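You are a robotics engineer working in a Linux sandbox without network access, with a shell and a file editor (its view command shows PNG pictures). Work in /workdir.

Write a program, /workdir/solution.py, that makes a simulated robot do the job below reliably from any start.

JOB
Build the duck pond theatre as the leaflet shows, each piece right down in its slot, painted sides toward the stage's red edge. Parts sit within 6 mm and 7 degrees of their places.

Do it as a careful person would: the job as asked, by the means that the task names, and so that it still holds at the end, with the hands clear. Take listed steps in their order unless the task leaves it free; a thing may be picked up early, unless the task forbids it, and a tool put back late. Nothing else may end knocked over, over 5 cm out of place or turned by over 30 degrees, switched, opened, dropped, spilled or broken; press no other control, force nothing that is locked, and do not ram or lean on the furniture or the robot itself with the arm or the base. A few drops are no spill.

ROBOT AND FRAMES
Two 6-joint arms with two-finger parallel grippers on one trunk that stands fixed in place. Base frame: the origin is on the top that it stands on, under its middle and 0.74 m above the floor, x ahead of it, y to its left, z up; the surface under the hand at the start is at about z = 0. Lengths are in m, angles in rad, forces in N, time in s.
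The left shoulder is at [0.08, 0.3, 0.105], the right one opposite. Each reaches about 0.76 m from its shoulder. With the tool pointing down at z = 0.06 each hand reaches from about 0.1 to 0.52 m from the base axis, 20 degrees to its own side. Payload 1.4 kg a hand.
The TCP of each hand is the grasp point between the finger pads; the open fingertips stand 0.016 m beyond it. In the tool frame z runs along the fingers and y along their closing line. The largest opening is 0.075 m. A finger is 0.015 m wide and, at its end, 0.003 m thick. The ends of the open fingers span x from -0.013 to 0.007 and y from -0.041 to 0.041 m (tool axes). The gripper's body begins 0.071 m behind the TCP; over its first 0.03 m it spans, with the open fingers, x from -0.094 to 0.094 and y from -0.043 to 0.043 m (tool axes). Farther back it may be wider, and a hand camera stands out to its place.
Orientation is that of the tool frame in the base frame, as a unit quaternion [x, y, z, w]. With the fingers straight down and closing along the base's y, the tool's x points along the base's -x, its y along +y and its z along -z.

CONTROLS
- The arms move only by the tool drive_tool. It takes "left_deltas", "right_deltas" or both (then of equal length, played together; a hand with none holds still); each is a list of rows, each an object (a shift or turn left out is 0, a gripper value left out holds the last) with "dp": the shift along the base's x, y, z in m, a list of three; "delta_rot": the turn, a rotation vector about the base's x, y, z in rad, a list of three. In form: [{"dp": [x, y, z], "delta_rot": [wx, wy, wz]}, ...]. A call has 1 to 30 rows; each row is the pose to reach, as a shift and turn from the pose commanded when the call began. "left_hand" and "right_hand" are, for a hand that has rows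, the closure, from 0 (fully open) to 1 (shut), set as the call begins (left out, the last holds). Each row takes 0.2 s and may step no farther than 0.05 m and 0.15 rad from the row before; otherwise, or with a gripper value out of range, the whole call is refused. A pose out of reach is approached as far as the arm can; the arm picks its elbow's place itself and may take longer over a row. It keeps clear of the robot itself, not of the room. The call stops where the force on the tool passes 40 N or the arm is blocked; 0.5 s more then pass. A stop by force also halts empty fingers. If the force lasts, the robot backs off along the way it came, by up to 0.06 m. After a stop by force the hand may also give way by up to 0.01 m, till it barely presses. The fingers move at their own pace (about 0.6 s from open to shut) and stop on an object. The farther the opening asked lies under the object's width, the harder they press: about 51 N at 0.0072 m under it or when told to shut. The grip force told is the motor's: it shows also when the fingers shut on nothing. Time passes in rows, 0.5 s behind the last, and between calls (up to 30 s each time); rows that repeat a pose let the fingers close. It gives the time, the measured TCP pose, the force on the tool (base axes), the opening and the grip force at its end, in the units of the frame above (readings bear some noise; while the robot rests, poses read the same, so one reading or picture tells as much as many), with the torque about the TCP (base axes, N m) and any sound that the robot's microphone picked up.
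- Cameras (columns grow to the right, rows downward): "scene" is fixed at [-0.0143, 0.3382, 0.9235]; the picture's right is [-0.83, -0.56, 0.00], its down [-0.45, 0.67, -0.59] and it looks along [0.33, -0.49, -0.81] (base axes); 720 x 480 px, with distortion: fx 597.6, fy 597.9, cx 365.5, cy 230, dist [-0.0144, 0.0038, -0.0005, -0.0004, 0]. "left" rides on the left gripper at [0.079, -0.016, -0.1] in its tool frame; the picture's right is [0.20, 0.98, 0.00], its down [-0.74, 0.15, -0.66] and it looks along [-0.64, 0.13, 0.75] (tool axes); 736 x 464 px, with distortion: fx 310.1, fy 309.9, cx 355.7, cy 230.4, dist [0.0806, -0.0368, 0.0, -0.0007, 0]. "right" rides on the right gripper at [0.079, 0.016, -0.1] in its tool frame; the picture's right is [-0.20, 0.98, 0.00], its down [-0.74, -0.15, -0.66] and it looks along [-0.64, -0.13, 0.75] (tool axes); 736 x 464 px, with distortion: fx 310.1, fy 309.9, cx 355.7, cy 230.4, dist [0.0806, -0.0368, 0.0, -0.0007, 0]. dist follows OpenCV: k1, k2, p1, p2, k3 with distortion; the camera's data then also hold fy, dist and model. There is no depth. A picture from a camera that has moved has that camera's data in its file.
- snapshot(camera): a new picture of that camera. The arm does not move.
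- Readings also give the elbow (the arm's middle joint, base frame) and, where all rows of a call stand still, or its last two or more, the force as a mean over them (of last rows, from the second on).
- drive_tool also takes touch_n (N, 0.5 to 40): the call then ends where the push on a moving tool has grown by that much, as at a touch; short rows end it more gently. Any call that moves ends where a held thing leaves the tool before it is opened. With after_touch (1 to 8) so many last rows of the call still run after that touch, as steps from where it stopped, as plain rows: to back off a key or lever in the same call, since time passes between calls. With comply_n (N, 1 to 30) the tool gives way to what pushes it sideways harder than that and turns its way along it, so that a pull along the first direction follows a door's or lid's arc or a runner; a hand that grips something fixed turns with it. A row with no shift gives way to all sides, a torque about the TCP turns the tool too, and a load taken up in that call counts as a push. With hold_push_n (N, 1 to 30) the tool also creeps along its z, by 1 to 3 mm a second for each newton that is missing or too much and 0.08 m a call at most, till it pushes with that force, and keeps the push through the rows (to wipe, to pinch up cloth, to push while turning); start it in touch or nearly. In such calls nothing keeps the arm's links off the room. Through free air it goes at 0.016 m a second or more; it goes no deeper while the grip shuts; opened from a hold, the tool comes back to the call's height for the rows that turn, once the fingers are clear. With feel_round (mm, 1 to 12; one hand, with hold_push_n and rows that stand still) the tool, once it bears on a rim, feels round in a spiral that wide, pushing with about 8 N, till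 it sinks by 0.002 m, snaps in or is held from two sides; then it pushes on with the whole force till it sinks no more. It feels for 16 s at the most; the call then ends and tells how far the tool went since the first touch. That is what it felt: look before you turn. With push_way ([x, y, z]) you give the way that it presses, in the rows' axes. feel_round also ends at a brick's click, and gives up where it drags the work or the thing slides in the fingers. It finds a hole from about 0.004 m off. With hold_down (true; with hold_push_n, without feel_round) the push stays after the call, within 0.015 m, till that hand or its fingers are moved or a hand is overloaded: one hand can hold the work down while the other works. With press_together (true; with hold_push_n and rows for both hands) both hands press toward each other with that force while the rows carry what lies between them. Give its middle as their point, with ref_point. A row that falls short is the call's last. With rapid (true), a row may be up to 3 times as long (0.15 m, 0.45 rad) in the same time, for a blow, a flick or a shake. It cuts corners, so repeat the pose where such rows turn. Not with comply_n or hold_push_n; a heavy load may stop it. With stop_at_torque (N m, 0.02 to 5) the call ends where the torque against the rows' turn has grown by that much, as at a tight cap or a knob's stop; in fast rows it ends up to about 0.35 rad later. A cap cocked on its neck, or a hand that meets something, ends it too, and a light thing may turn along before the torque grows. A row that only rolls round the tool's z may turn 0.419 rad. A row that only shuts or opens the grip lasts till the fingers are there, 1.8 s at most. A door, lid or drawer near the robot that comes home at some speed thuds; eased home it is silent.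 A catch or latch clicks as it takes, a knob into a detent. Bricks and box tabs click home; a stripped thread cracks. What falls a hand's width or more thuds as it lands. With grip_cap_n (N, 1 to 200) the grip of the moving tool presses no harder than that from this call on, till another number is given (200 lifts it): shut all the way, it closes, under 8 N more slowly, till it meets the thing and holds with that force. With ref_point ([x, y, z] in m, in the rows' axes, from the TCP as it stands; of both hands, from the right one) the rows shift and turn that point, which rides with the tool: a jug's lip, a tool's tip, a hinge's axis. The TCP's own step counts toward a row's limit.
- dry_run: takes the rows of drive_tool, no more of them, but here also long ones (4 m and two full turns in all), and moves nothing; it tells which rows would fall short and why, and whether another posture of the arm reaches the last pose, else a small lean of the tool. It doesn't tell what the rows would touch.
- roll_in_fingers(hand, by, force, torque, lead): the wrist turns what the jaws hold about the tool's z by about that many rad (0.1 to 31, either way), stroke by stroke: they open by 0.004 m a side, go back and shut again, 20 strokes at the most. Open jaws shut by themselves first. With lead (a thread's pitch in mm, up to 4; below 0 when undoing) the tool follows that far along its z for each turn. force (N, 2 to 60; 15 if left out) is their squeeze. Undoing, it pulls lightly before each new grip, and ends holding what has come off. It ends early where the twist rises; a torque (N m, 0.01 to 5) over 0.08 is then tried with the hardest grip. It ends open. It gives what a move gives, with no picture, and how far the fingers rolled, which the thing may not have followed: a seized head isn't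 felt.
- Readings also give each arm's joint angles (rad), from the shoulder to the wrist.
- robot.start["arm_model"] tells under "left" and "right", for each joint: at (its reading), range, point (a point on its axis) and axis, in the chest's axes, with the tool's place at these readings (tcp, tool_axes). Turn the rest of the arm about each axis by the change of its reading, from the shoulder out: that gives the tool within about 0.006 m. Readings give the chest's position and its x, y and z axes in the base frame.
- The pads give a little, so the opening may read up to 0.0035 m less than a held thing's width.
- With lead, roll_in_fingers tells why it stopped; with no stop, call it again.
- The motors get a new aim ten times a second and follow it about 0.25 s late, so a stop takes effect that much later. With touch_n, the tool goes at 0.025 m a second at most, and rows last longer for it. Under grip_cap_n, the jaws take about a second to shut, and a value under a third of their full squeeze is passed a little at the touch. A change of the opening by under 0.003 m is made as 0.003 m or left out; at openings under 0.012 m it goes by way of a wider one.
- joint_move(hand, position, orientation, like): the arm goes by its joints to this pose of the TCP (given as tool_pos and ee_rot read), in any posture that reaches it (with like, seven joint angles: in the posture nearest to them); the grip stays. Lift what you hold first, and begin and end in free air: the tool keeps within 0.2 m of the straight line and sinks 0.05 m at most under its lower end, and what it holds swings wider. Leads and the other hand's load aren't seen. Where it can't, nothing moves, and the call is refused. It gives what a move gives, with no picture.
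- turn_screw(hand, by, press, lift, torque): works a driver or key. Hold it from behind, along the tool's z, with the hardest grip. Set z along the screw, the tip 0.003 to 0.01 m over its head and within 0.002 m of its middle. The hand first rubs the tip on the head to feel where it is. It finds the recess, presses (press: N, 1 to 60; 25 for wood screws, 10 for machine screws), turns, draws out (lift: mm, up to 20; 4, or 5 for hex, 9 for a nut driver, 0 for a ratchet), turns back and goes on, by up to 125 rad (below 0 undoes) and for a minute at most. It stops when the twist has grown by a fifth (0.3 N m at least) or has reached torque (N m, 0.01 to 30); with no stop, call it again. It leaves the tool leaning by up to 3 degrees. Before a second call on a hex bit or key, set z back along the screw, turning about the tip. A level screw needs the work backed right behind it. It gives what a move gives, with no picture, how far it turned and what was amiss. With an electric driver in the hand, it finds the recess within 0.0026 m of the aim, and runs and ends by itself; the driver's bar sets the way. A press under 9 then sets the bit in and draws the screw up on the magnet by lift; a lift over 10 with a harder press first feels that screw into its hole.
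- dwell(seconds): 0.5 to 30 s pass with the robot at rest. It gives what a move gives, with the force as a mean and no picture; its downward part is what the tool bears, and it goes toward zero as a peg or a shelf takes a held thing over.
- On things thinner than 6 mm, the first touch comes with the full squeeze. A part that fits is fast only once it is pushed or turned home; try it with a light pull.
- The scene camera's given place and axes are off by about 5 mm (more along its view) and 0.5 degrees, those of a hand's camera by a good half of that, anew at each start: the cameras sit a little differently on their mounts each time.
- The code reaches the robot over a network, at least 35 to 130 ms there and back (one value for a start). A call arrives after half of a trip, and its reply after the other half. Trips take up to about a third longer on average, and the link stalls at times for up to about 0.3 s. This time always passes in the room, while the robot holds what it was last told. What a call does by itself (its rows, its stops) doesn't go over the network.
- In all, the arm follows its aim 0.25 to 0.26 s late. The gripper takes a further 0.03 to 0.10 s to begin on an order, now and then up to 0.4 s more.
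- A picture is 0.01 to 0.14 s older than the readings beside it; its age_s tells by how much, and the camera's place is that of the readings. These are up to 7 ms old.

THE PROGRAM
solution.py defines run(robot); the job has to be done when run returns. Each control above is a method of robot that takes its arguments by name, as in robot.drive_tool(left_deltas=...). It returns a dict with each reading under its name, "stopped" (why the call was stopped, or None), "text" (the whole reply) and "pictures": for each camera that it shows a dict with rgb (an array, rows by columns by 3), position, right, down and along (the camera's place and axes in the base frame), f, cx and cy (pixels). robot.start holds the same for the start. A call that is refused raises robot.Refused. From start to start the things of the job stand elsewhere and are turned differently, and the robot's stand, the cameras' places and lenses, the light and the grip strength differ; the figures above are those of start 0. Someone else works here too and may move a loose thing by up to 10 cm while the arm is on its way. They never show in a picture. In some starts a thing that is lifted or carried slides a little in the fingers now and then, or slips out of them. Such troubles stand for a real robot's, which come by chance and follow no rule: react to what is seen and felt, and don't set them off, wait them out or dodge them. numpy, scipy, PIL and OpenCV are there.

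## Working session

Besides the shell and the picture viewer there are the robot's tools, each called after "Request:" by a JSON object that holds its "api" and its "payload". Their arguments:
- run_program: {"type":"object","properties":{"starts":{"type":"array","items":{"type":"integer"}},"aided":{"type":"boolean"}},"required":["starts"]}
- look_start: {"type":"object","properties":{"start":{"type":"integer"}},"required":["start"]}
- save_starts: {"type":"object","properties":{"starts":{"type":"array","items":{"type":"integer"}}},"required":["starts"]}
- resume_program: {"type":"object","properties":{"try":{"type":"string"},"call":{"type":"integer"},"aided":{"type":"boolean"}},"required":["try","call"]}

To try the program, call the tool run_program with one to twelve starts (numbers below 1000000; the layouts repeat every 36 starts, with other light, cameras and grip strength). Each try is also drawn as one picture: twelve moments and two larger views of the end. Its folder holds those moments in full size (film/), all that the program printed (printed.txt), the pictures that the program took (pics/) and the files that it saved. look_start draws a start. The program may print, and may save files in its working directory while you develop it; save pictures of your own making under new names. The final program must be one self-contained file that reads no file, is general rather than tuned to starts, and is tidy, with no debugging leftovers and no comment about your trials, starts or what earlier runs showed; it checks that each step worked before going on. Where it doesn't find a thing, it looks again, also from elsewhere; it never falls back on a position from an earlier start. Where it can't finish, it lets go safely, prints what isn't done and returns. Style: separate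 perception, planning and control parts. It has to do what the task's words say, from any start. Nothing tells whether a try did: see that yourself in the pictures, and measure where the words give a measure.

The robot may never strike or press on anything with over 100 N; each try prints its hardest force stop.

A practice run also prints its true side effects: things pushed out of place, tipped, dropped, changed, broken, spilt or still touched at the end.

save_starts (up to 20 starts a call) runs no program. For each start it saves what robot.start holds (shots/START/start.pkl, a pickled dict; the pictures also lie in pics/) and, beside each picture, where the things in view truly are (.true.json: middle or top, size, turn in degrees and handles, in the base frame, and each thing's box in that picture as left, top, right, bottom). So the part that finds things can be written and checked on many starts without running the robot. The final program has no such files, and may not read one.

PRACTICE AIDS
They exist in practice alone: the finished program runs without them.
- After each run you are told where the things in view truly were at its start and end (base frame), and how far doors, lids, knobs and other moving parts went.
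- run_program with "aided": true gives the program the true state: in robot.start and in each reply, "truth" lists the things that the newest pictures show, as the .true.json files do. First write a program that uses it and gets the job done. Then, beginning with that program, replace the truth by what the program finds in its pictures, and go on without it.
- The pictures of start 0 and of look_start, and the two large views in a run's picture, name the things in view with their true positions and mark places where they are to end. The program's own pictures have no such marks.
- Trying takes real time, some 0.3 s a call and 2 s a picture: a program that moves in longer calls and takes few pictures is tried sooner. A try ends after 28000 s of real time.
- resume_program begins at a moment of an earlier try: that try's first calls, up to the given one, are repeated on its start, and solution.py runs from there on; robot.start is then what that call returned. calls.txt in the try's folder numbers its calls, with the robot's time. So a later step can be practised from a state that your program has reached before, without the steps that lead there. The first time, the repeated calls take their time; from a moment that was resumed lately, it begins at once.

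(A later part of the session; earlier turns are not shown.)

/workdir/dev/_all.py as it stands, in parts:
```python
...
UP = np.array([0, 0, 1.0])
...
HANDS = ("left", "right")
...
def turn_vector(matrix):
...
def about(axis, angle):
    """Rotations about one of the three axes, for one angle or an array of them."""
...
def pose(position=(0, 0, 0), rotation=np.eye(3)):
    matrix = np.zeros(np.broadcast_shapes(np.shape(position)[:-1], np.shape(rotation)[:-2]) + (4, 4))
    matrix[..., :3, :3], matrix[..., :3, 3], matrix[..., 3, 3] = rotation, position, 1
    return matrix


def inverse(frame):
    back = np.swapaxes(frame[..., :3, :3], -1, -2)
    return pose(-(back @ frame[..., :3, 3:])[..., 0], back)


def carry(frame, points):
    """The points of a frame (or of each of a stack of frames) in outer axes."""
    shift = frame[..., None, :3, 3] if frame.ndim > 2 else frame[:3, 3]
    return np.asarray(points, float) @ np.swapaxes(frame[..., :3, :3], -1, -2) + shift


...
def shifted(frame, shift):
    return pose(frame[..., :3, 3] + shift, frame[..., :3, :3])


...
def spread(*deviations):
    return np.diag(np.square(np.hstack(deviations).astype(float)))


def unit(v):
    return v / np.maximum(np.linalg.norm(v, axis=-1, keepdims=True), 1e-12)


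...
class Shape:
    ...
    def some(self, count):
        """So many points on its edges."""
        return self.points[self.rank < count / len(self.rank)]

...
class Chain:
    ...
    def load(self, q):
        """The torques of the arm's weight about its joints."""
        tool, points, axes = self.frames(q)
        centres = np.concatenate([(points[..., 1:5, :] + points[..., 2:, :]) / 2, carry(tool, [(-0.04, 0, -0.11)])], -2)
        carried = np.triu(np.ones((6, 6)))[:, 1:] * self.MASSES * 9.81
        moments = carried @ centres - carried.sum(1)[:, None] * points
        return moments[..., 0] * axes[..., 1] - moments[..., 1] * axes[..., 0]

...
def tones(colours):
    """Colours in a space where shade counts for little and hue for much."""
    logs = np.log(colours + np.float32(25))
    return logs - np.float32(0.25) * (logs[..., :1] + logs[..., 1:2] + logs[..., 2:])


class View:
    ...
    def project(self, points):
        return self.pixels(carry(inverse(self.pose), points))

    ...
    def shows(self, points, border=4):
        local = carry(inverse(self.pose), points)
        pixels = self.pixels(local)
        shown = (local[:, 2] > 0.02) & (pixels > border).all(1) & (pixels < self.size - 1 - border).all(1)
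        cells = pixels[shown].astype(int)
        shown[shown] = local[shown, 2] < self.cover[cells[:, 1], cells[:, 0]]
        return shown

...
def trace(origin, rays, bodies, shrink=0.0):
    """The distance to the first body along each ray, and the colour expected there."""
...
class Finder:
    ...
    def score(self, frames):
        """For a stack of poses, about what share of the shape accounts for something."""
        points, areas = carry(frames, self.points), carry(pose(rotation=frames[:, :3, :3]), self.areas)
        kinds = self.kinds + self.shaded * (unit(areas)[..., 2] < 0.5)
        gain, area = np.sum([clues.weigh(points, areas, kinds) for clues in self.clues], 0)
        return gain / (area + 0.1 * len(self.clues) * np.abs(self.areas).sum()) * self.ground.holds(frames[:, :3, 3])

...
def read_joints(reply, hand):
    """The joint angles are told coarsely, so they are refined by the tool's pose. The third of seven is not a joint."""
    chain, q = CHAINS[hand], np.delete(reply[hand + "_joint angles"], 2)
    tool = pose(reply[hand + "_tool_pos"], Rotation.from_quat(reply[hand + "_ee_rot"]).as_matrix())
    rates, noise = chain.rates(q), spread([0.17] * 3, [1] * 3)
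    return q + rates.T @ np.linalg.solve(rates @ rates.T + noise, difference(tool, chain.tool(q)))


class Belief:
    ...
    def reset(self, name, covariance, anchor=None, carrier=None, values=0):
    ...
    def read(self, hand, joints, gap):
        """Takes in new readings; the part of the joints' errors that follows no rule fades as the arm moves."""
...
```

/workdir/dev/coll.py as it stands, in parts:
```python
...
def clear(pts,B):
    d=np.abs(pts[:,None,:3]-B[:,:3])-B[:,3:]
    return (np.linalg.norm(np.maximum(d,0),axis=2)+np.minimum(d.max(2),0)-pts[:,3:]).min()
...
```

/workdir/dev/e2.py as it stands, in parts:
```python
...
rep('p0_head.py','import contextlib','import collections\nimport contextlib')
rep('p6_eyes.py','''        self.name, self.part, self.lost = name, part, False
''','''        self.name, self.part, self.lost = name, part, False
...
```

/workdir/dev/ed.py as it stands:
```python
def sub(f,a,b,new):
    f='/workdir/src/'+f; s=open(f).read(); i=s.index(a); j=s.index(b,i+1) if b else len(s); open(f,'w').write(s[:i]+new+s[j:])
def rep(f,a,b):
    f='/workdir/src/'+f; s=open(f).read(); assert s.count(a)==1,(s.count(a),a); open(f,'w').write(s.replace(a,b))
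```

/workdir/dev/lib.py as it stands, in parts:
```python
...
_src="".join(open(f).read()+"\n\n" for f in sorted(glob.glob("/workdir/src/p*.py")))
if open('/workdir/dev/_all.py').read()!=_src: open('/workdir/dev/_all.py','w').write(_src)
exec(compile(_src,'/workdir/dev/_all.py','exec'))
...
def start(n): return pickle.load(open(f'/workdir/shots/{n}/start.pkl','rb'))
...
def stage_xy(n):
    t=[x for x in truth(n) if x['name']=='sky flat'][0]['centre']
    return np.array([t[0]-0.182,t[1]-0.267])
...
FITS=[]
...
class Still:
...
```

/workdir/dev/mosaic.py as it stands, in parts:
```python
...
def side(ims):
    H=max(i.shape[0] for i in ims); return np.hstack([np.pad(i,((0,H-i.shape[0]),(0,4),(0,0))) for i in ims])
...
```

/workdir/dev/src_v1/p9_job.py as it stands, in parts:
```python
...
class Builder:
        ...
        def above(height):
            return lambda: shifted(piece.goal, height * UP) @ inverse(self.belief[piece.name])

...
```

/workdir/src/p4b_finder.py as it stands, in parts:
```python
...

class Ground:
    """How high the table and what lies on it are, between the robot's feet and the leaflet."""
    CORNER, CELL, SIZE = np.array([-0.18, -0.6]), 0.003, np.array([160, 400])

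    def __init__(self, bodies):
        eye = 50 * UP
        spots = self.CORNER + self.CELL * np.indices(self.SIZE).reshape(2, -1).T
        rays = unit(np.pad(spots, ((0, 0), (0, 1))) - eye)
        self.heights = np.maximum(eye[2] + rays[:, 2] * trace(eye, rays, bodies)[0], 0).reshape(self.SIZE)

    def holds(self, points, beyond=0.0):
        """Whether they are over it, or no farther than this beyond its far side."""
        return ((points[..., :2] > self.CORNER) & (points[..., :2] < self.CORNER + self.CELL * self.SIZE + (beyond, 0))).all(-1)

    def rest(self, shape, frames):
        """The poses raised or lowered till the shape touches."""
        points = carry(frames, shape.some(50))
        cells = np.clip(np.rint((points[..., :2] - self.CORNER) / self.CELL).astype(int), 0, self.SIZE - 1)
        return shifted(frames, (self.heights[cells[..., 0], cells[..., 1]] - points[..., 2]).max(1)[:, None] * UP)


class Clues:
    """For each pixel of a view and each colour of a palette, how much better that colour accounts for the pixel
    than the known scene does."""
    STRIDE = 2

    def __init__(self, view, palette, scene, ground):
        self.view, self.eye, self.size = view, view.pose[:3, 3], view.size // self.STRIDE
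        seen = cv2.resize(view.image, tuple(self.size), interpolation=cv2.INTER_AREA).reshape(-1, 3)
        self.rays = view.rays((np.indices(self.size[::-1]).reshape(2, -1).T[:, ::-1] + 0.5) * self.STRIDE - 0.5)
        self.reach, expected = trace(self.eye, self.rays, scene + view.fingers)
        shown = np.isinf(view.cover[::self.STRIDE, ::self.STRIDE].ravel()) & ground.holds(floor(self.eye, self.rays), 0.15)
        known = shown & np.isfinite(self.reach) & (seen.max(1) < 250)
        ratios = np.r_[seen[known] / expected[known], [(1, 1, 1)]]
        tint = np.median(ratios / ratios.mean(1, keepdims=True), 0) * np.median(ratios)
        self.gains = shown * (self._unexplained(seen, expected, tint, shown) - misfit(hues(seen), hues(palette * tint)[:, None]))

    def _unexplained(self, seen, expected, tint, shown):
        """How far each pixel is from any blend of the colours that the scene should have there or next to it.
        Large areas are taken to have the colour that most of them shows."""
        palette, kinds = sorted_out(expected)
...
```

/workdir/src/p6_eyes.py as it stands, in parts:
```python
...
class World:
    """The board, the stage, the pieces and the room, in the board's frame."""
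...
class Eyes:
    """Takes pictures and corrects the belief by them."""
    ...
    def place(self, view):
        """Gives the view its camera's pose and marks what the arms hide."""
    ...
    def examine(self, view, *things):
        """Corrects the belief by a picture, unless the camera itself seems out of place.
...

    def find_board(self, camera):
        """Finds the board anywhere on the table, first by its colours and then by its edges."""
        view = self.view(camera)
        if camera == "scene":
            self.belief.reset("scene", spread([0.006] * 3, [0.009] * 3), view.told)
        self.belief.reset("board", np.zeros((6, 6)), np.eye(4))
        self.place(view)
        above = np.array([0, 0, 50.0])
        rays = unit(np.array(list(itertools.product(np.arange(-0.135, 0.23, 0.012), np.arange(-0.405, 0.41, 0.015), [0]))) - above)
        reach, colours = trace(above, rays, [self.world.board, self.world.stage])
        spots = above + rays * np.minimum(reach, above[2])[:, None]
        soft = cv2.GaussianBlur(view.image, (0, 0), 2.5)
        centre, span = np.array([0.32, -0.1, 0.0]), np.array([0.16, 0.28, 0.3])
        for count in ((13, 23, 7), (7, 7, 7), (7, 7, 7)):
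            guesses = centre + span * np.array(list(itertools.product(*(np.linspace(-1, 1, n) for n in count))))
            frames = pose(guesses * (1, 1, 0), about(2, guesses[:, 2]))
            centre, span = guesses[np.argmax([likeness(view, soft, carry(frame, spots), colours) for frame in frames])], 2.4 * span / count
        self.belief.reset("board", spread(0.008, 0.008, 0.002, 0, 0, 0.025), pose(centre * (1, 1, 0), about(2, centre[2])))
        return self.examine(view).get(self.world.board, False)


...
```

```bash
cd /workdir; rm -rf runs/00[0-9]_* runs/01[0-6]_*; cp -r src dev/src_v7; cat > /tmp/e.py <<'E'
import sys; sys.path.insert(0,'/workdir/dev')
from ed import *
sub('p4b_finder.py','class Ground:','class Clues:','''class Ground:
    """How high the table and what lies on it are between the robot's feet and the leaflet, and how they look from above."""
    CORNER, CELL, SIZE = np.array([-0.18, -0.6]), 0.003, np.array([160, 400])

    def __init__(self, bodies):
        eye = 50 * UP
        spots = self.CORNER + self.CELL * np.indices(self.SIZE).reshape(2, -1).T
        rays = unit(np.pad(spots, ((0, 0), (0, 1))) - eye)
        reach, colours = trace(eye, rays, bodies)
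        self.heights, self.tones = np.maximum(eye[2] + rays[:, 2] * reach, 0), tones(colours)

    def _cells(self, points):
        return np.clip(np.rint((points[..., :2] - self.CORNER) / self.CELL).astype(int), 0, self.SIZE - 1) @ (self.SIZE[1], 1)

    def holds(self, points, beyond=0.0):
        """Whether they are over it, or no farther than this beyond its far side."""
        return ((points[..., :2] > self.CORNER) & (points[..., :2] < self.CORNER + self.CELL * self.SIZE + (beyond, 0))).all(-1)

    def rest(self, shape, frames):
        """The poses raised or lowered till the shape touches."""
        points = carry(frames, shape.some(50))
        return shifted(frames, (self.heights[self._cells(points)] - points[..., 2]).max(1)[:, None] * UP)

    def likeness(self, points, colours):
        """How well the colours seen at these points go with its own."""
        seen, expected = (values - values.mean(0) for values in (tones(colours), self.tones[self._cells(points)]))
        return (seen * expected).sum() / np.sqrt(((seen ** 2).sum() + 10) * ((expected ** 2).sum() + 10))

    def seek(self, views):
        """Its pose on the table that goes best with the colours in these views, whose poses are in the base frame."""
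        spots = np.array(list(itertools.product(np.arange(0.1, 0.6, 0.012), np.arange(-0.64, 0.42, 0.012), [0.012])))
        shown = [(view, spots[view.shows(spots)]) for view in views]
        samples = [(some, view.colours(view.project(some))) for view, some in shown if len(some)]
        centre, span = np.array([0.32, -0.1, 0.0]), np.array([0.16, 0.28, 0.3])
        for count in ((13, 23, 7), (7, 7, 7), (7, 7, 7)):
            guesses = centre + span * np.array(list(itertools.product(*(np.linspace(-1, 1, n) for n in count))))
            frames = pose(guesses * (1, 1, 0), about(2, guesses[:, 2]))
            best = np.argmax([sum(self.likeness(carry(back, some), colours) for some, colours in samples) for back in inverse(frames)])
            centre, span = guesses[best], 2.4 * span / count
        return frames[best]


''')
sub('p6_eyes.py','    def find_board(',None,'''    def find_board(self, camera):
        """Finds the board anywhere on the table: by its colours in the pictures of all cameras, then by its edges
        in the picture of this one."""
        views = {name: self.view(name) for name in ("scene", *HANDS)}
        self.belief.reset("scene", spread([0.006] * 3, [0.009] * 3), views["scene"].told)
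        self.belief.reset("board", np.zeros((6, 6)), np.eye(4))
        for view in views.values():
            self.place(view)
        frame = Ground([self.world.board, self.world.stage]).seek(views.values())
        SAY("board", frame[:3, 3] * 1000, turn_vector(frame)[2])
        self.belief.reset("board", spread(0.01, 0.01, 0.002, 0, 0, 0.025), frame)
        return self.examine(views[camera]).get(self.world.board, False)
''')
E
python3 /tmp/e.py; cat > dev/t78.py <<'E'
from lib import *
L=[]
lib_=sys.modules['lib']; lib_.SAY=lambda *a:L.append(a)
ns=list(map(int,sys.argv[1:])) or sorted(map(int,os.listdir('/workdir/shots')))
for n in ns:
    s=start(n); w=World()
    for h in HANDS: w.belief.read(h,read_joints(s,h),s[h+'_finger_gap'])
    e=Eyes(Still(s),w); t=time.time(); L.clear(); FITS.clear(); ok=e.find_board('scene')
    T=None
    for m in (n,n%36,n%36+36):
        try: T=stage_xy(m)*1000; break
        except Exception: pass
    c=[x for x in L if x[0]=='board'][0]; f=FITS[0]
    print(n,n%36,ok,'colour',(c[1][:2]-T).round(),round(c[2],3),'final',(w.belief['board'][:2,3]*1000-T).round(),round(turn_vector(w.belief['board'])[2],3),' '.join('%d/%.2f'%x for x in f.supports.values()),len(FITS),'%.1fs'%(time.time()-t),flush=True)
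E
cd dev; python3 t78.py
```

```text
0 0 True colour [30.  2.] -0.12 final [10.  1.] -0.003 652/0.14 611/0.11 4 2.6s
1 1 True colour [-4. -7.] 0.0 final [-4. -9.] -0.006 614/0.95 630/0.88 1 1.7s
2 2 False colour [200.   9.] 0.034 final [200.   9.] 0.034 684/0.11 626/0.14 8 3.6s
3 3 False colour [40.  9.] -0.288 final [40.  9.] -0.288 700/0.12 696/0.09 6 2.8s
4 4 True colour [ 3. -7.] 0.011 final [-2. -0.] -0.002 538/0.96 636/0.87 1 1.6s
5 5 True colour [-4.  9.] 0.0 final [1. 6.] 0.003 666/0.94 617/0.88 1 1.7s
6 6 True colour [33. 10.] -0.131 final [ 5. 10.] -0.002 525/0.96 712/0.82 1 1.8s
7 7 True colour [-7.  8.] 0.0 final [-4. -3.] -0.002 639/0.98 623/0.92 1 1.7s
8 8 True colour [3. 6.] 0.0 final [-0.  8.] 0.004 730/0.94 648/0.90 1 1.8s
9 9 True colour [-4.  5.] -0.012 final [-8.  8.] -0.001 459/0.92 128/0.40 3 2.0s
10 10 False colour [26. 17.] -0.177 final [12.  2.] -0.032 787/0.12 678/0.09 6 3.3s
11 11 True colour [-14.   4.] 0.0 final [-13.   6.] -0.001 245/0.77 197/0.76 1 1.8s
12 12 True colour [40.  6.] -0.123 final [11.  6.] 0.002 588/0.15 646/0.10 4 2.6s
13 13 True colour [-4. -3.] -0.012 final [-0. -5.] -0.005 813/0.95 668/0.84 1 1.8s
14 14 True colour [10. -1.] -0.012 final [5. 3.] 0.001 697/0.93 609/0.89 1 1.8s
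15 15 True colour [-4.  3.] -0.012 final [1. 2.] -0.0 792/0.89 625/0.90 1 1.8s
16 16 False colour [173.  -0.] 0.1 final [173.  -0.] 0.1 586/0.16 619/0.13 8 3.3s
19 19 True colour [40.  6.] -0.123 final [ 8. 10.] 0.006 759/0.98 697/0.92 1 1.8s
20 20 True colour [ 3. -7.] 0.015 final [ 2. -4.] 0.002 602/0.93 613/0.89 1 1.8s
21 21 True colour [ 7. -1.] -0.009 final [-1.  2.] 0.0 590/0.99 657/0.91 1 1.8s
22 22 True colour [43.  3.] -0.066 final [16.  1.] 0.005 784/0.95 656/0.87 1 1.8s
23 23 True colour [-1.  3.] 0.012 final [-3. -2.] 0.0 567/0.96 642/0.93 1 1.8s
24 24 True colour [3. 6.] 0.015 final [ 3. -1.] 0.002 746/0.97 690/0.89 1 1.8s
25 25 True colour [-0. -3.] 0.003 final [ 2. -1.] 0.001 646/0.86 703/0.78 1 1.8s
26 26 True colour [-34.  -5.] 0.076 final [-21.  -3.] -0.009 339/0.86 133/0.75 1 1.7s
27 27 True colour [-4. -3.] -0.012 final [-4. -5.] -0.011 648/0.96 642/0.89 1 1.7s
28 28 True colour [ 3. -1.] 0.012 final [-0.  2.] 0.005 695/0.98 649/0.90 1 1.8s
29 29 True colour [-4. -3.] -0.012 final [-7.  3.] -0.006 318/0.96 452/0.94 1 1.7s
30 30 False colour [193.  -3.] -0.024 final [193.  -3.] -0.024 278/0.17 231/0.08 8 2.9s
31 31 True colour [-4.  0.] -0.012 final [-3.  0.] -0.004 436/0.92 481/0.98 1 1.9s
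32 32 True colour [36.  6.] -0.131 final [9. 6.] -0.011 721/0.16 601/0.11 2 2.2s
33 33 True colour [ -4. -17.] -0.012 final [-4. -8.] -0.006 740/0.94 679/0.87 1 1.9s
34 34 True colour [ 37. -33.] -0.1 final [ 3. -0.] -0.009 548/0.99 646/0.93 1 1.9s
35 35 True colour [-14.   6.] -0.012 final [-3.  3.] -0.005 790/0.98 701/0.86 1 1.8s
42 6 True colour [ 3. -6.] 0.0 final [ 3. -3.] 0.005 428/0.94 692/0.82 1 1.7s
51 15 True colour [-4. -1.] -0.011 final [-1.  2.] -0.004 849/0.92 661/0.88 1 1.7s
52 16 False colour [33.  9.] -0.134 final [2. 8.] -0.018 784/0.17 699/0.10 6 3.1s
53 17 True colour [-1. -3.] 0.004 final [-3. -0.] 0.003 621/0.84 126/0.91 1 1.8s
78 6 True colour [40.  7.] -0.134 final [ 5. 14.] -0.001 482/0.97 683/0.84 1 1.8s
82 10 True colour [ 3. -3.] -0.034 final [ 3. -0.] -0.005 562/0.95 671/0.87 1 1.8s
87 15 True colour [-4. -3.] -0.012 final [-8.  1.] 0.001 571/0.98 665/0.93 1 1.7s
88 16 True colour [-4. -1.] -0.012 final [ 0. -4.] -0.001 681/0.82 620/0.91 1 1.8s
226 10 True colour [10. -3.] -0.021 final [ 9. -1.] -0.001 409/0.87 96/0.21 4 2.1s
360006 6 False colour [34. 10.] -0.134 final [ 6. 14.] -0.013 594/0.16 654/0.08 6 2.8s
360010 10 True colour [3. 0.] -0.043 final [-3. -4.] -0.005 843/0.95 697/0.85 1 1.8s
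360015 15 False colour [33.  6.] -0.143 final [5. 6.] -0.022 632/0.15 612/0.09 6 2.9s
360016 16 True colour [33.  9.] -0.134 final [ 4. 11.] -0.001 604/0.14 678/0.10 3 2.0s
500004 0 False colour [43.  9.] -0.312 final [43.  9.] -0.312 579/0.11 669/0.10 7 2.8s
500005 1 False colour [203.  -3.] 0.034 final [203.  -3.] 0.034 499/0.28 490/0.16 8 2.9s
500006 2 True colour [  3. -19.] 0.015 final [  2. -10.] 0.001 710/0.88 590/0.89 1 1.5s
500007 3 True colour [26.  9.] -0.1 final [10.  3.] 0.001 795/0.88 604/0.89 1 1.5s
500008 4 True colour [36.  3.] -0.1 final [9. 3.] -0.0 653/0.96 660/0.87 1 1.5s
500009 5 True colour [20. 10.] -0.057 final [9. 0.] 0.003 566/0.93 598/0.90 1 1.6s
500010 6 True colour [ 3. -3.] 0.0 final [1. 1.] 0.002 639/0.87 462/0.96 1 1.8s
500011 7 True colour [ 3. -7.] 0.012 final [-2. -1.] 0.006 547/0.96 595/0.88 1 1.6s
500012 8 True colour [-4. -1.] -0.012 final [-1. -7.] -0.002 584/0.87 615/0.88 1 1.7s
500013 9 True colour [3. 1.] 0.012 final [ 6. -0.] 0.002 537/0.95 538/0.92 1 1.8s
500014 10 True colour [-7. 13.] -0.023 final [-5.  4.] 0.002 502/0.94 512/0.93 1 1.8s
500015 11 True colour [-10.  -9.] 0.012 final [-5. -0.] 0.003 550/0.98 707/0.88 1 1.7s
500016 12 True colour [10. -4.] -0.012 final [7. 3.] 0.002 573/0.98 634/0.90 1 1.7s
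500017 13 True colour [-4. -4.] -0.011 final [-5.  0.] -0.012 605/0.91 627/0.89 1 1.8s
500018 14 True colour [-4. -1.] 0.023 final [0. 0.] 0.003 542/0.97 629/0.87 1 1.8s
500019 15 False colour [180.  -1.] 0.115 final [180.  -1.] 0.115 543/0.12 610/0.11 8 3.3s
500020 16 True colour [33. 12.] -0.131 final [7. 9.] -0.001 819/0.13 696/0.11 2 2.1s
500023 19 True colour [ 7. -4.] 0.004 final [ 6. -0.] 0.007 609/0.95 609/0.90 1 1.5s
500024 20 True colour [ 37. -20.] -0.1 final [ 20. -10.] -0.021 377/0.21 161/0.08 2 1.6s
500025 21 True colour [-4. -1.] -0.012 final [-4. -4.] -0.006 660/0.95 671/0.87 1 1.3s
500026 22 False colour [187.  -1.] -0.045 final [187.  -1.] -0.045 271/0.11 293/0.12 8 2.0s
500027 23 True colour [-4. -1.] -0.012 final [-3. -1.] -0.002 633/0.91 635/0.87 1 1.4s
500028 24 True colour [3. 6.] 0.011 final [-5. -0.] -0.002 397/0.92 173/0.97 1 1.5s
500029 25 True colour [-0. -3.] 0.003 final [ 3. -6.] -0.001 603/0.86 692/0.80 1 1.7s
500030 26 True colour [-37.  -5.] 0.077 final [-24.  -3.] -0.012 340/0.21 104/0.13 2 1.6s
500033 29 True colour [ 3. -4.] 0.004 final [ 1. -4.] 0.0 573/0.98 633/0.89 1 1.5s
500034 30 False colour [26. 15.] -0.154 final [ 1. 13.] -0.017 561/0.16 604/0.10 6 2.5s
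500035 31 True colour [-4.  4.] -0.012 final [-2.  2.] 0.001 253/0.85 194/0.70 1 1.5s
500046 6 True colour [40. 10.] -0.143 final [11. 10.] 0.002 543/0.88 696/0.81 1 1.5s
500048 8 True colour [-4. -1.] -0.012 final [-3. -2.] -0.005 542/0.98 644/0.93 1 1.5s
500050 10 True colour [13. -2.] 0.012 final [ 8. -4.] 0.008 496/0.89 655/0.89 1 1.6s
500051 11 True colour [-7. -9.] 0.0 final [-6. -3.] 0.002 475/0.96 511/0.96 1 1.6s
500066 26 True colour [3. 5.] -0.024 final [-2.  6.] 0.0 712/0.93 723/0.84 1 1.5s
500069 29 True colour [10. -3.] -0.012 final [ 7. -4.] 0.005 644/0.93 589/0.90 1 1.5s
500070 30 False colour [40.  6.] -0.312 final [40.  6.] -0.312 487/0.09 639/0.10 7 2.6s
500071 31 True colour [-0. -6.] 0.003 final [ 3. -4.] 0.002 549/0.96 702/0.87 1 1.5s
500082 6 False colour [40. 10.] -0.143 final [14. 10.] -0.011 491/0.18 699/0.08 5 2.4s
500086 10 False colour [30.  7.] -0.166 final [-0.  2.] -0.025 648/0.16 683/0.06 5 2.6s
500087 11 True colour [-7. -6.] -0.012 final [-6. -8.] -0.003 373/0.93 209/0.70 1 1.4s
500122 10 True colour [3. 0.] -0.034 final [-3.  2.] -0.001 661/0.96 714/0.84 1 1.6s
```

```bash
cd /workdir; cat > dev/t79.py <<'E'
from lib import *
from scipy.ndimage import gaussian_filter
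fn='/tmp/board_samples.pkl'
w=World(); G=Ground([w.board,w.stage])
if not os.path.exists(fn):
  D={}
  for n in sorted(map(int,os.listdir('/workdir/shots'))):
    s=start(n); w=World()
    for h in HANDS: w.belief.read(h,read_joints(s,h),s[h+'_finger_gap'])
    e=Eyes(Still(s),w); views={k:e.view(k) for k in('scene',*HANDS)}
    w.belief.reset('scene',spread([.006]*3,[.009]*3),views['scene'].told); w.belief.reset('board',np.zeros((6,6)),np.eye(4))
    for v in views.values(): e.place(v)
    for m in (n,n%36,n%36+36):
        try: T=stage_xy(m); break
        except Exception: pass
    spots=np.array(list(itertools.product(np.arange(0.1,0.6,0.012),np.arange(-0.64,0.42,0.012),[0.012])))
    D[n]=(T,[(spots[v.shows(spots)],v.colours(v.project(spots[v.shows(spots)])) if v.shows(spots).any() else np.zeros((0,3))) for v in views.values()])
  pickle.dump(D,open(fn,'wb'))
D=pickle.load(open(fn,'rb'))
def search(samples,score,counts=((13,23,7),(7,7,7),(7,7,7))):
    centre,span=np.array([0.32,-0.1,0.0]),np.array([0.16,0.28,0.3])
    for k,count in enumerate(counts):
        g=centre+span*np.array(list(itertools.product(*(np.linspace(-1,1,n) for n in count))))
        fr=pose(g*(1,1,0),about(2,g[:,2])); back=inverse(fr)
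        centre,span=g[np.argmax(score(back,samples,k))],2.4*span/count
    return centre
def corr(a,b,reg=0):
    a=a-a.mean(-2,keepdims=True); b=b-b.mean(-2,keepdims=True)
    return (a*b).sum((-1,-2))/np.sqrt(((a**2).sum((-1,-2))+reg)*((b**2).sum((-1,-2))+reg)+1e-9)
def test(name,score):
    t=time.time(); E=[]
    for n,(T,S) in D.items():
        c=search(S,score); E.append((n,*((c[:2]-T)*1000),c[2]))
    E=np.array(E); bad=(np.abs(E[:,1:3]).max(1)>22)|(np.abs(E[:,3])>.06)
    print(name,'bad',bad.sum(),'rms',np.sqrt((E[~bad,1:]**2).mean(0)),[tuple(np.round(x,2)) for x in E[bad][:5].tolist()] and E[bad][:8].round(2).tolist(),'%.0fs'%(time.time()-t),flush=True)
if __name__=='__main__':
  print([[len(x[0]) for x in D[n][1]] for n in (0,2,6,11,226,500005)])
  for sig in (0,3):
    Tn=gaussian_filter(G.tones.reshape(160,400,3),(sig,sig,0)).reshape(-1,3).astype(np.float32)
    def pooled(back,S,k,use=(0,1,2)):
        P=np.vstack([S[i][0][::2] for i in use]); C=tones(np.vstack([S[i][1][::2] for i in use]))
        return np.concatenate([corr(C,Tn[G._cells(carry(b,P))]) for b in np.array_split(back,10)])
    test('pooled%d'%sig,pooled); test('scene%d'%sig,lambda b,S,k:pooled(b,S,k,(0,)))
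E
cd dev; python3 t79.py
```

```text
[[2783, 631, 625], [2719, 618, 633], [2275, 631, 1003], [2345, 631, 1011], [1896, 641, 965], [2898, 631, 625]]
pooled0 bad 3 rms [6.9037 8.2305 0.0102] [[19.0, 26.4, -3.29, 0.01], [23.0, 2.85, -26.8, 0.0], [500035.0, -3.91, 23.08, -0.01]] 31s
scene0 bad 5 rms [7.0554 9.8902 0.0086] [[11.0, -20.22, 32.12, 0.0], [19.0, 26.68, -3.29, 0.01], [23.0, -0.03, -25.68, 0.0], [500011.0, 3.11, -23.95, 0.01], [500035.0, -3.91, 22.38, -0.01]] 20s
pooled3 bad 2 rms [6.7564 7.4474 0.0122] [[19.0, 29.78, -3.29, 0.01], [500005.0, 22.8, -6.62, -0.01]] 32s
scene3 bad 5 rms [7.7679 9.2049 0.0091] [[11.0, -20.22, 32.12, -0.01], [19.0, 29.78, -3.29, 0.01], [23.0, 6.44, -28.74, 0.0], [500011.0, 6.49, -23.67, 0.0], [500035.0, -0.53, 22.38, 0.0]] 21s
```

```bash
cd /workdir; cat > /tmp/e.py <<'E'
import sys; sys.path.insert(0,'/workdir/dev')
from ed import *
sub('p4b_finder.py','    def likeness(','class Clues:','''    def likeness(self, points, seen):
        """How well the tones seen at these points go with its own."""
        seen, expected = (values - values.mean(0) for values in (seen, self.tones[self._cells(points)]))
        return (seen * expected).sum() / np.sqrt((seen ** 2).sum() * (expected ** 2).sum() + 1)

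    def seek(self, views):
        """Its pose on the table that goes best with the colours in these views, whose poses are in the base frame."""
        spots = np.array(list(itertools.product(np.arange(0.1, 0.6, 0.012), np.arange(-0.64, 0.42, 0.012), [0.012])))
        points = np.vstack([spots[view.shows(spots)] for view in views])
        seen = tones(np.vstack([view.colours(view.project(spots))[view.shows(spots)] for view in views]))
        centre, span = np.array([0.32, -0.1, 0.0]), np.array([0.16, 0.28, 0.3])
        for count, narrowing in (((15, 25, 7), 0.2), ((9, 11, 7), 0.3), ((7, 7, 7), 0)):
            guesses = centre + span * np.array(list(itertools.product(*(np.linspace(-1, 1, n) for n in count))))
            frames = pose(guesses * (1, 1, 0), about(2, guesses[:, 2]))
            best = np.argmax([self.likeness(carry(back, points), seen) for back in inverse(frames)])
            centre, span = guesses[best], narrowing * span
        return frames[best]


''')
E
python3 /tmp/e.py; cd dev; python3 t78.py | awk '{print}' > /tmp/o.txt; grep -c True /tmp/o.txt; grep -vE " 1 [0-9.]+s$" /tmp/o.txt; sort -k2,2n /tmp/o.txt | cut -c1-50 | awk '{printf "%s | ", $0} NR%3==0{print ""}'
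```

```text
87
9 9 True colour [-6.  7.] -0.002 final [-8.  9.] -0.0 459/0.92 128/0.41 3 2.1s
226 10 True colour [11. -1.] -0.014 final [10. -0.] 0.0 409/0.87 96/0.20 4 2.1s
0 0 True colour [ 5. -3.] 0.0 final [ 7. -4.] 0.00 | 500004 0 True colour [ 5. -4.] 0.0 final [-1.  5.] | 1 1 True colour [  5. -16.] 0.0 final [ -1. -11.]  | 
500005 1 True colour [ 20. -10.] -0.014 final [ 9. | 2 2 True colour [ 8. -4.] -0.012 final [ 2. -2.] 0 | 500006 2 True colour [  5. -16.] 0.0 final [ 3. -9 | 
3 3 True colour [  5. -16.] 0.006 final [  4. -11. | 500007 3 True colour [19. -4.] 0.0 final [12. -3.] | 4 4 True colour [  5. -16.] 0.006 final [-2. -3.]  | 
500008 4 True colour [ 5. -4.] 0.0 final [ 3. -3.] | 5 5 True colour [-3. -3.] -0.006 final [1. 3.] 0.0 | 500009 5 True colour [  9. -16.] -0.008 final [ 6. | 
360006 6 True colour [3. 4.] -0.002 final [2. 7.]  | 42 6 True colour [ 1. -2.] 0.012 final [ 3. -1.] 0 | 500010 6 True colour [ 5. -1.] 0.012 final [1. 2.] | 
500046 6 True colour [ 5. -8.] 0.012 final [ 6. -1 | 500082 6 True colour [ 5. -1.] 0.012 final [11.  1 | 6 6 True colour [ 3. -1.] 0.0 final [1. 3.] 0.004  | 
78 6 True colour [ 7. -8.] 0.006 final [-0.  3.] 0 | 500011 7 True colour [  5. -12.] 0.0 final [-1. -3 | 7 7 True colour [-3. -1.] -0.008 final [-3. -6.] - | 
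500012 8 True colour [-4. -3.] -0.002 final [-1. - | 500048 8 True colour [-4. -3.] -0.014 final [-4. - | 8 8 True colour [4. 8.] 0.0 final [0. 9.] 0.004 73 | 
500013 9 True colour [9. 7.] -0.008 final [8. 1.]  | 9 9 True colour [-6.  7.] -0.002 final [-8.  9.] - | 10 10 True colour [ 5. -8.] 0.002 final [ 5. -4.]  | 
226 10 True colour [11. -1.] -0.014 final [10. -0. | 360010 10 True colour [ 4. -1.] 0.0 final [-3. -3. | 500014 10 True colour [-7. 16.] -0.02 final [-5.   | 
500050 10 True colour [13. -2.] 0.012 final [ 7. - | 500086 10 True colour [  5. -13.] -0.02 final [ -1 | 500122 10 True colour [-4. -1.] -0.002 final [-4.  | 
82 10 True colour [ 1. 10.] -0.014 final [4. 4.] - | 11 11 True colour [-15.  16.] 0.0 final [-12.  11. | 500015 11 True colour [-4. -8.] -0.006 final [-3.  | 
500051 11 True colour [-4. -8.] -0.002 final [-5.  | 500087 11 True colour [ -4. -13.] -0.006 final [ - | 12 12 True colour [2. 8.] 0.006 final [5. 2.] 0.00 | 
500016 12 True colour [ 7. -3.] 0.0 final [6. 4.]  | 13 13 True colour [ -3. -10.] -0.008 final [-0. -7 | 500017 13 True colour [2. 2.] -0.028 final [-3.  2 | 
14 14 True colour [ 9. -3.] -0.008 final [5. 2.] 0 | 500018 14 True colour [-9. -4.] 0.012 final [-2. - | 15 15 True colour [5. 8.] 0.0 final [4. 4.] 0.003  | 
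360015 15 True colour [ 5. -4.] 0.0 final [ 0. -2. | 500019 15 True colour [ 5. -3.] 0.006 final [ 3. - | 51 15 True colour [-3.  8.] -0.008 final [-1.  5.] | 
87 15 True colour [-3. -4.] -0.008 final [-8.  1.] | 16 16 True colour [-3. -3.] -0.008 final [-2. -3.] | 360016 16 True colour [ 5. -3.] 0.0 final [2. 2.]  | 
500020 16 True colour [5. 8.] 0.006 final [6. 4.]  | 52 16 True colour [ 5. -3.] 0.0 final [-2. -0.] 0. | 88 16 True colour [ -1. -16.] -0.006 final [ 1. -8 | 
53 17 True colour [-4. -2.] 0.002 final [-5. -0.]  | 19 19 True colour [28. -4.] 0.012 final [12.  4.]  | 500023 19 True colour [ 5. -3.] 0.0 final [ 6. -0. | 
20 20 True colour [ 5. -3.] 0.0 final [ 2. -4.] 0. | 500024 20 True colour [9. 1.] -0.008 final [6. 2.] | 21 21 True colour [ 8. -4.] -0.014 final [-1.  1.] | 
500025 21 True colour [1. 1.] 0.012 final [-1. -2. | 22 22 True colour [15. -3.] 0.012 final [10. -3.]  | 500026 22 True colour [ 5. -4.] 0.006 final [ 4. - | 
23 23 True colour [  3. -28.] 0.006 final [ -5. -1 | 500027 23 True colour [-5. -3.] -0.014 final [-4.  | 24 24 True colour [ 9. -4.] -0.008 final [ 3. -5.] | 
500028 24 True colour [2. 2.] 0.012 final [-5. -2. | 25 25 True colour [ 1. -2.] 0.012 final [ 3. -0.]  | 500029 25 True colour [ 4. -2.] 0.0 final [ 4. -5. | 
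26 26 True colour [-6.  7.] -0.026 final [-8. -2.] | 500030 26 True colour [-8.  7.] -0.034 final [-10. | 500066 26 True colour [5. 1.] 0.0 final [-1.  5.]  | 
27 27 True colour [-3. -4.] -0.008 final [-3. -5.] | 28 28 True colour [ 5. -1.] 0.006 final [0. 2.] 0. | 29 29 True colour [-6. -4.] -0.002 final [-8.  2.] | 
500033 29 True colour [ 5. -4.] 0.0 final [ 2. -4. | 500069 29 True colour [ 9. -4.] -0.012 final [ 7.  | 30 30 True colour [-3.  2.] -0.008 final [-6. -0.] | 
500034 30 True colour [ 5. -3.] 0.0 final [0. 1.]  | 500070 30 True colour [ 17. -16.] 0.022 final [11. | 31 31 True colour [-4. -2.] -0.002 final [-3. -0.] | 
500035 31 True colour [ 1. 16.] -0.012 final [3. 8 | 500071 31 True colour [ 1. -7.] 0.012 final [ 4. - | 32 32 True colour [ 5. -4.] 0.0 final [ 4. -1.] -0 | 
33 33 True colour [ -3. -16.] -0.008 final [-3. -8 | 34 34 True colour [  4. -17.] 0.006 final [-4.  2. | 35 35 True colour [-14.   1.] -0.002 final [-4.  1 | 
```

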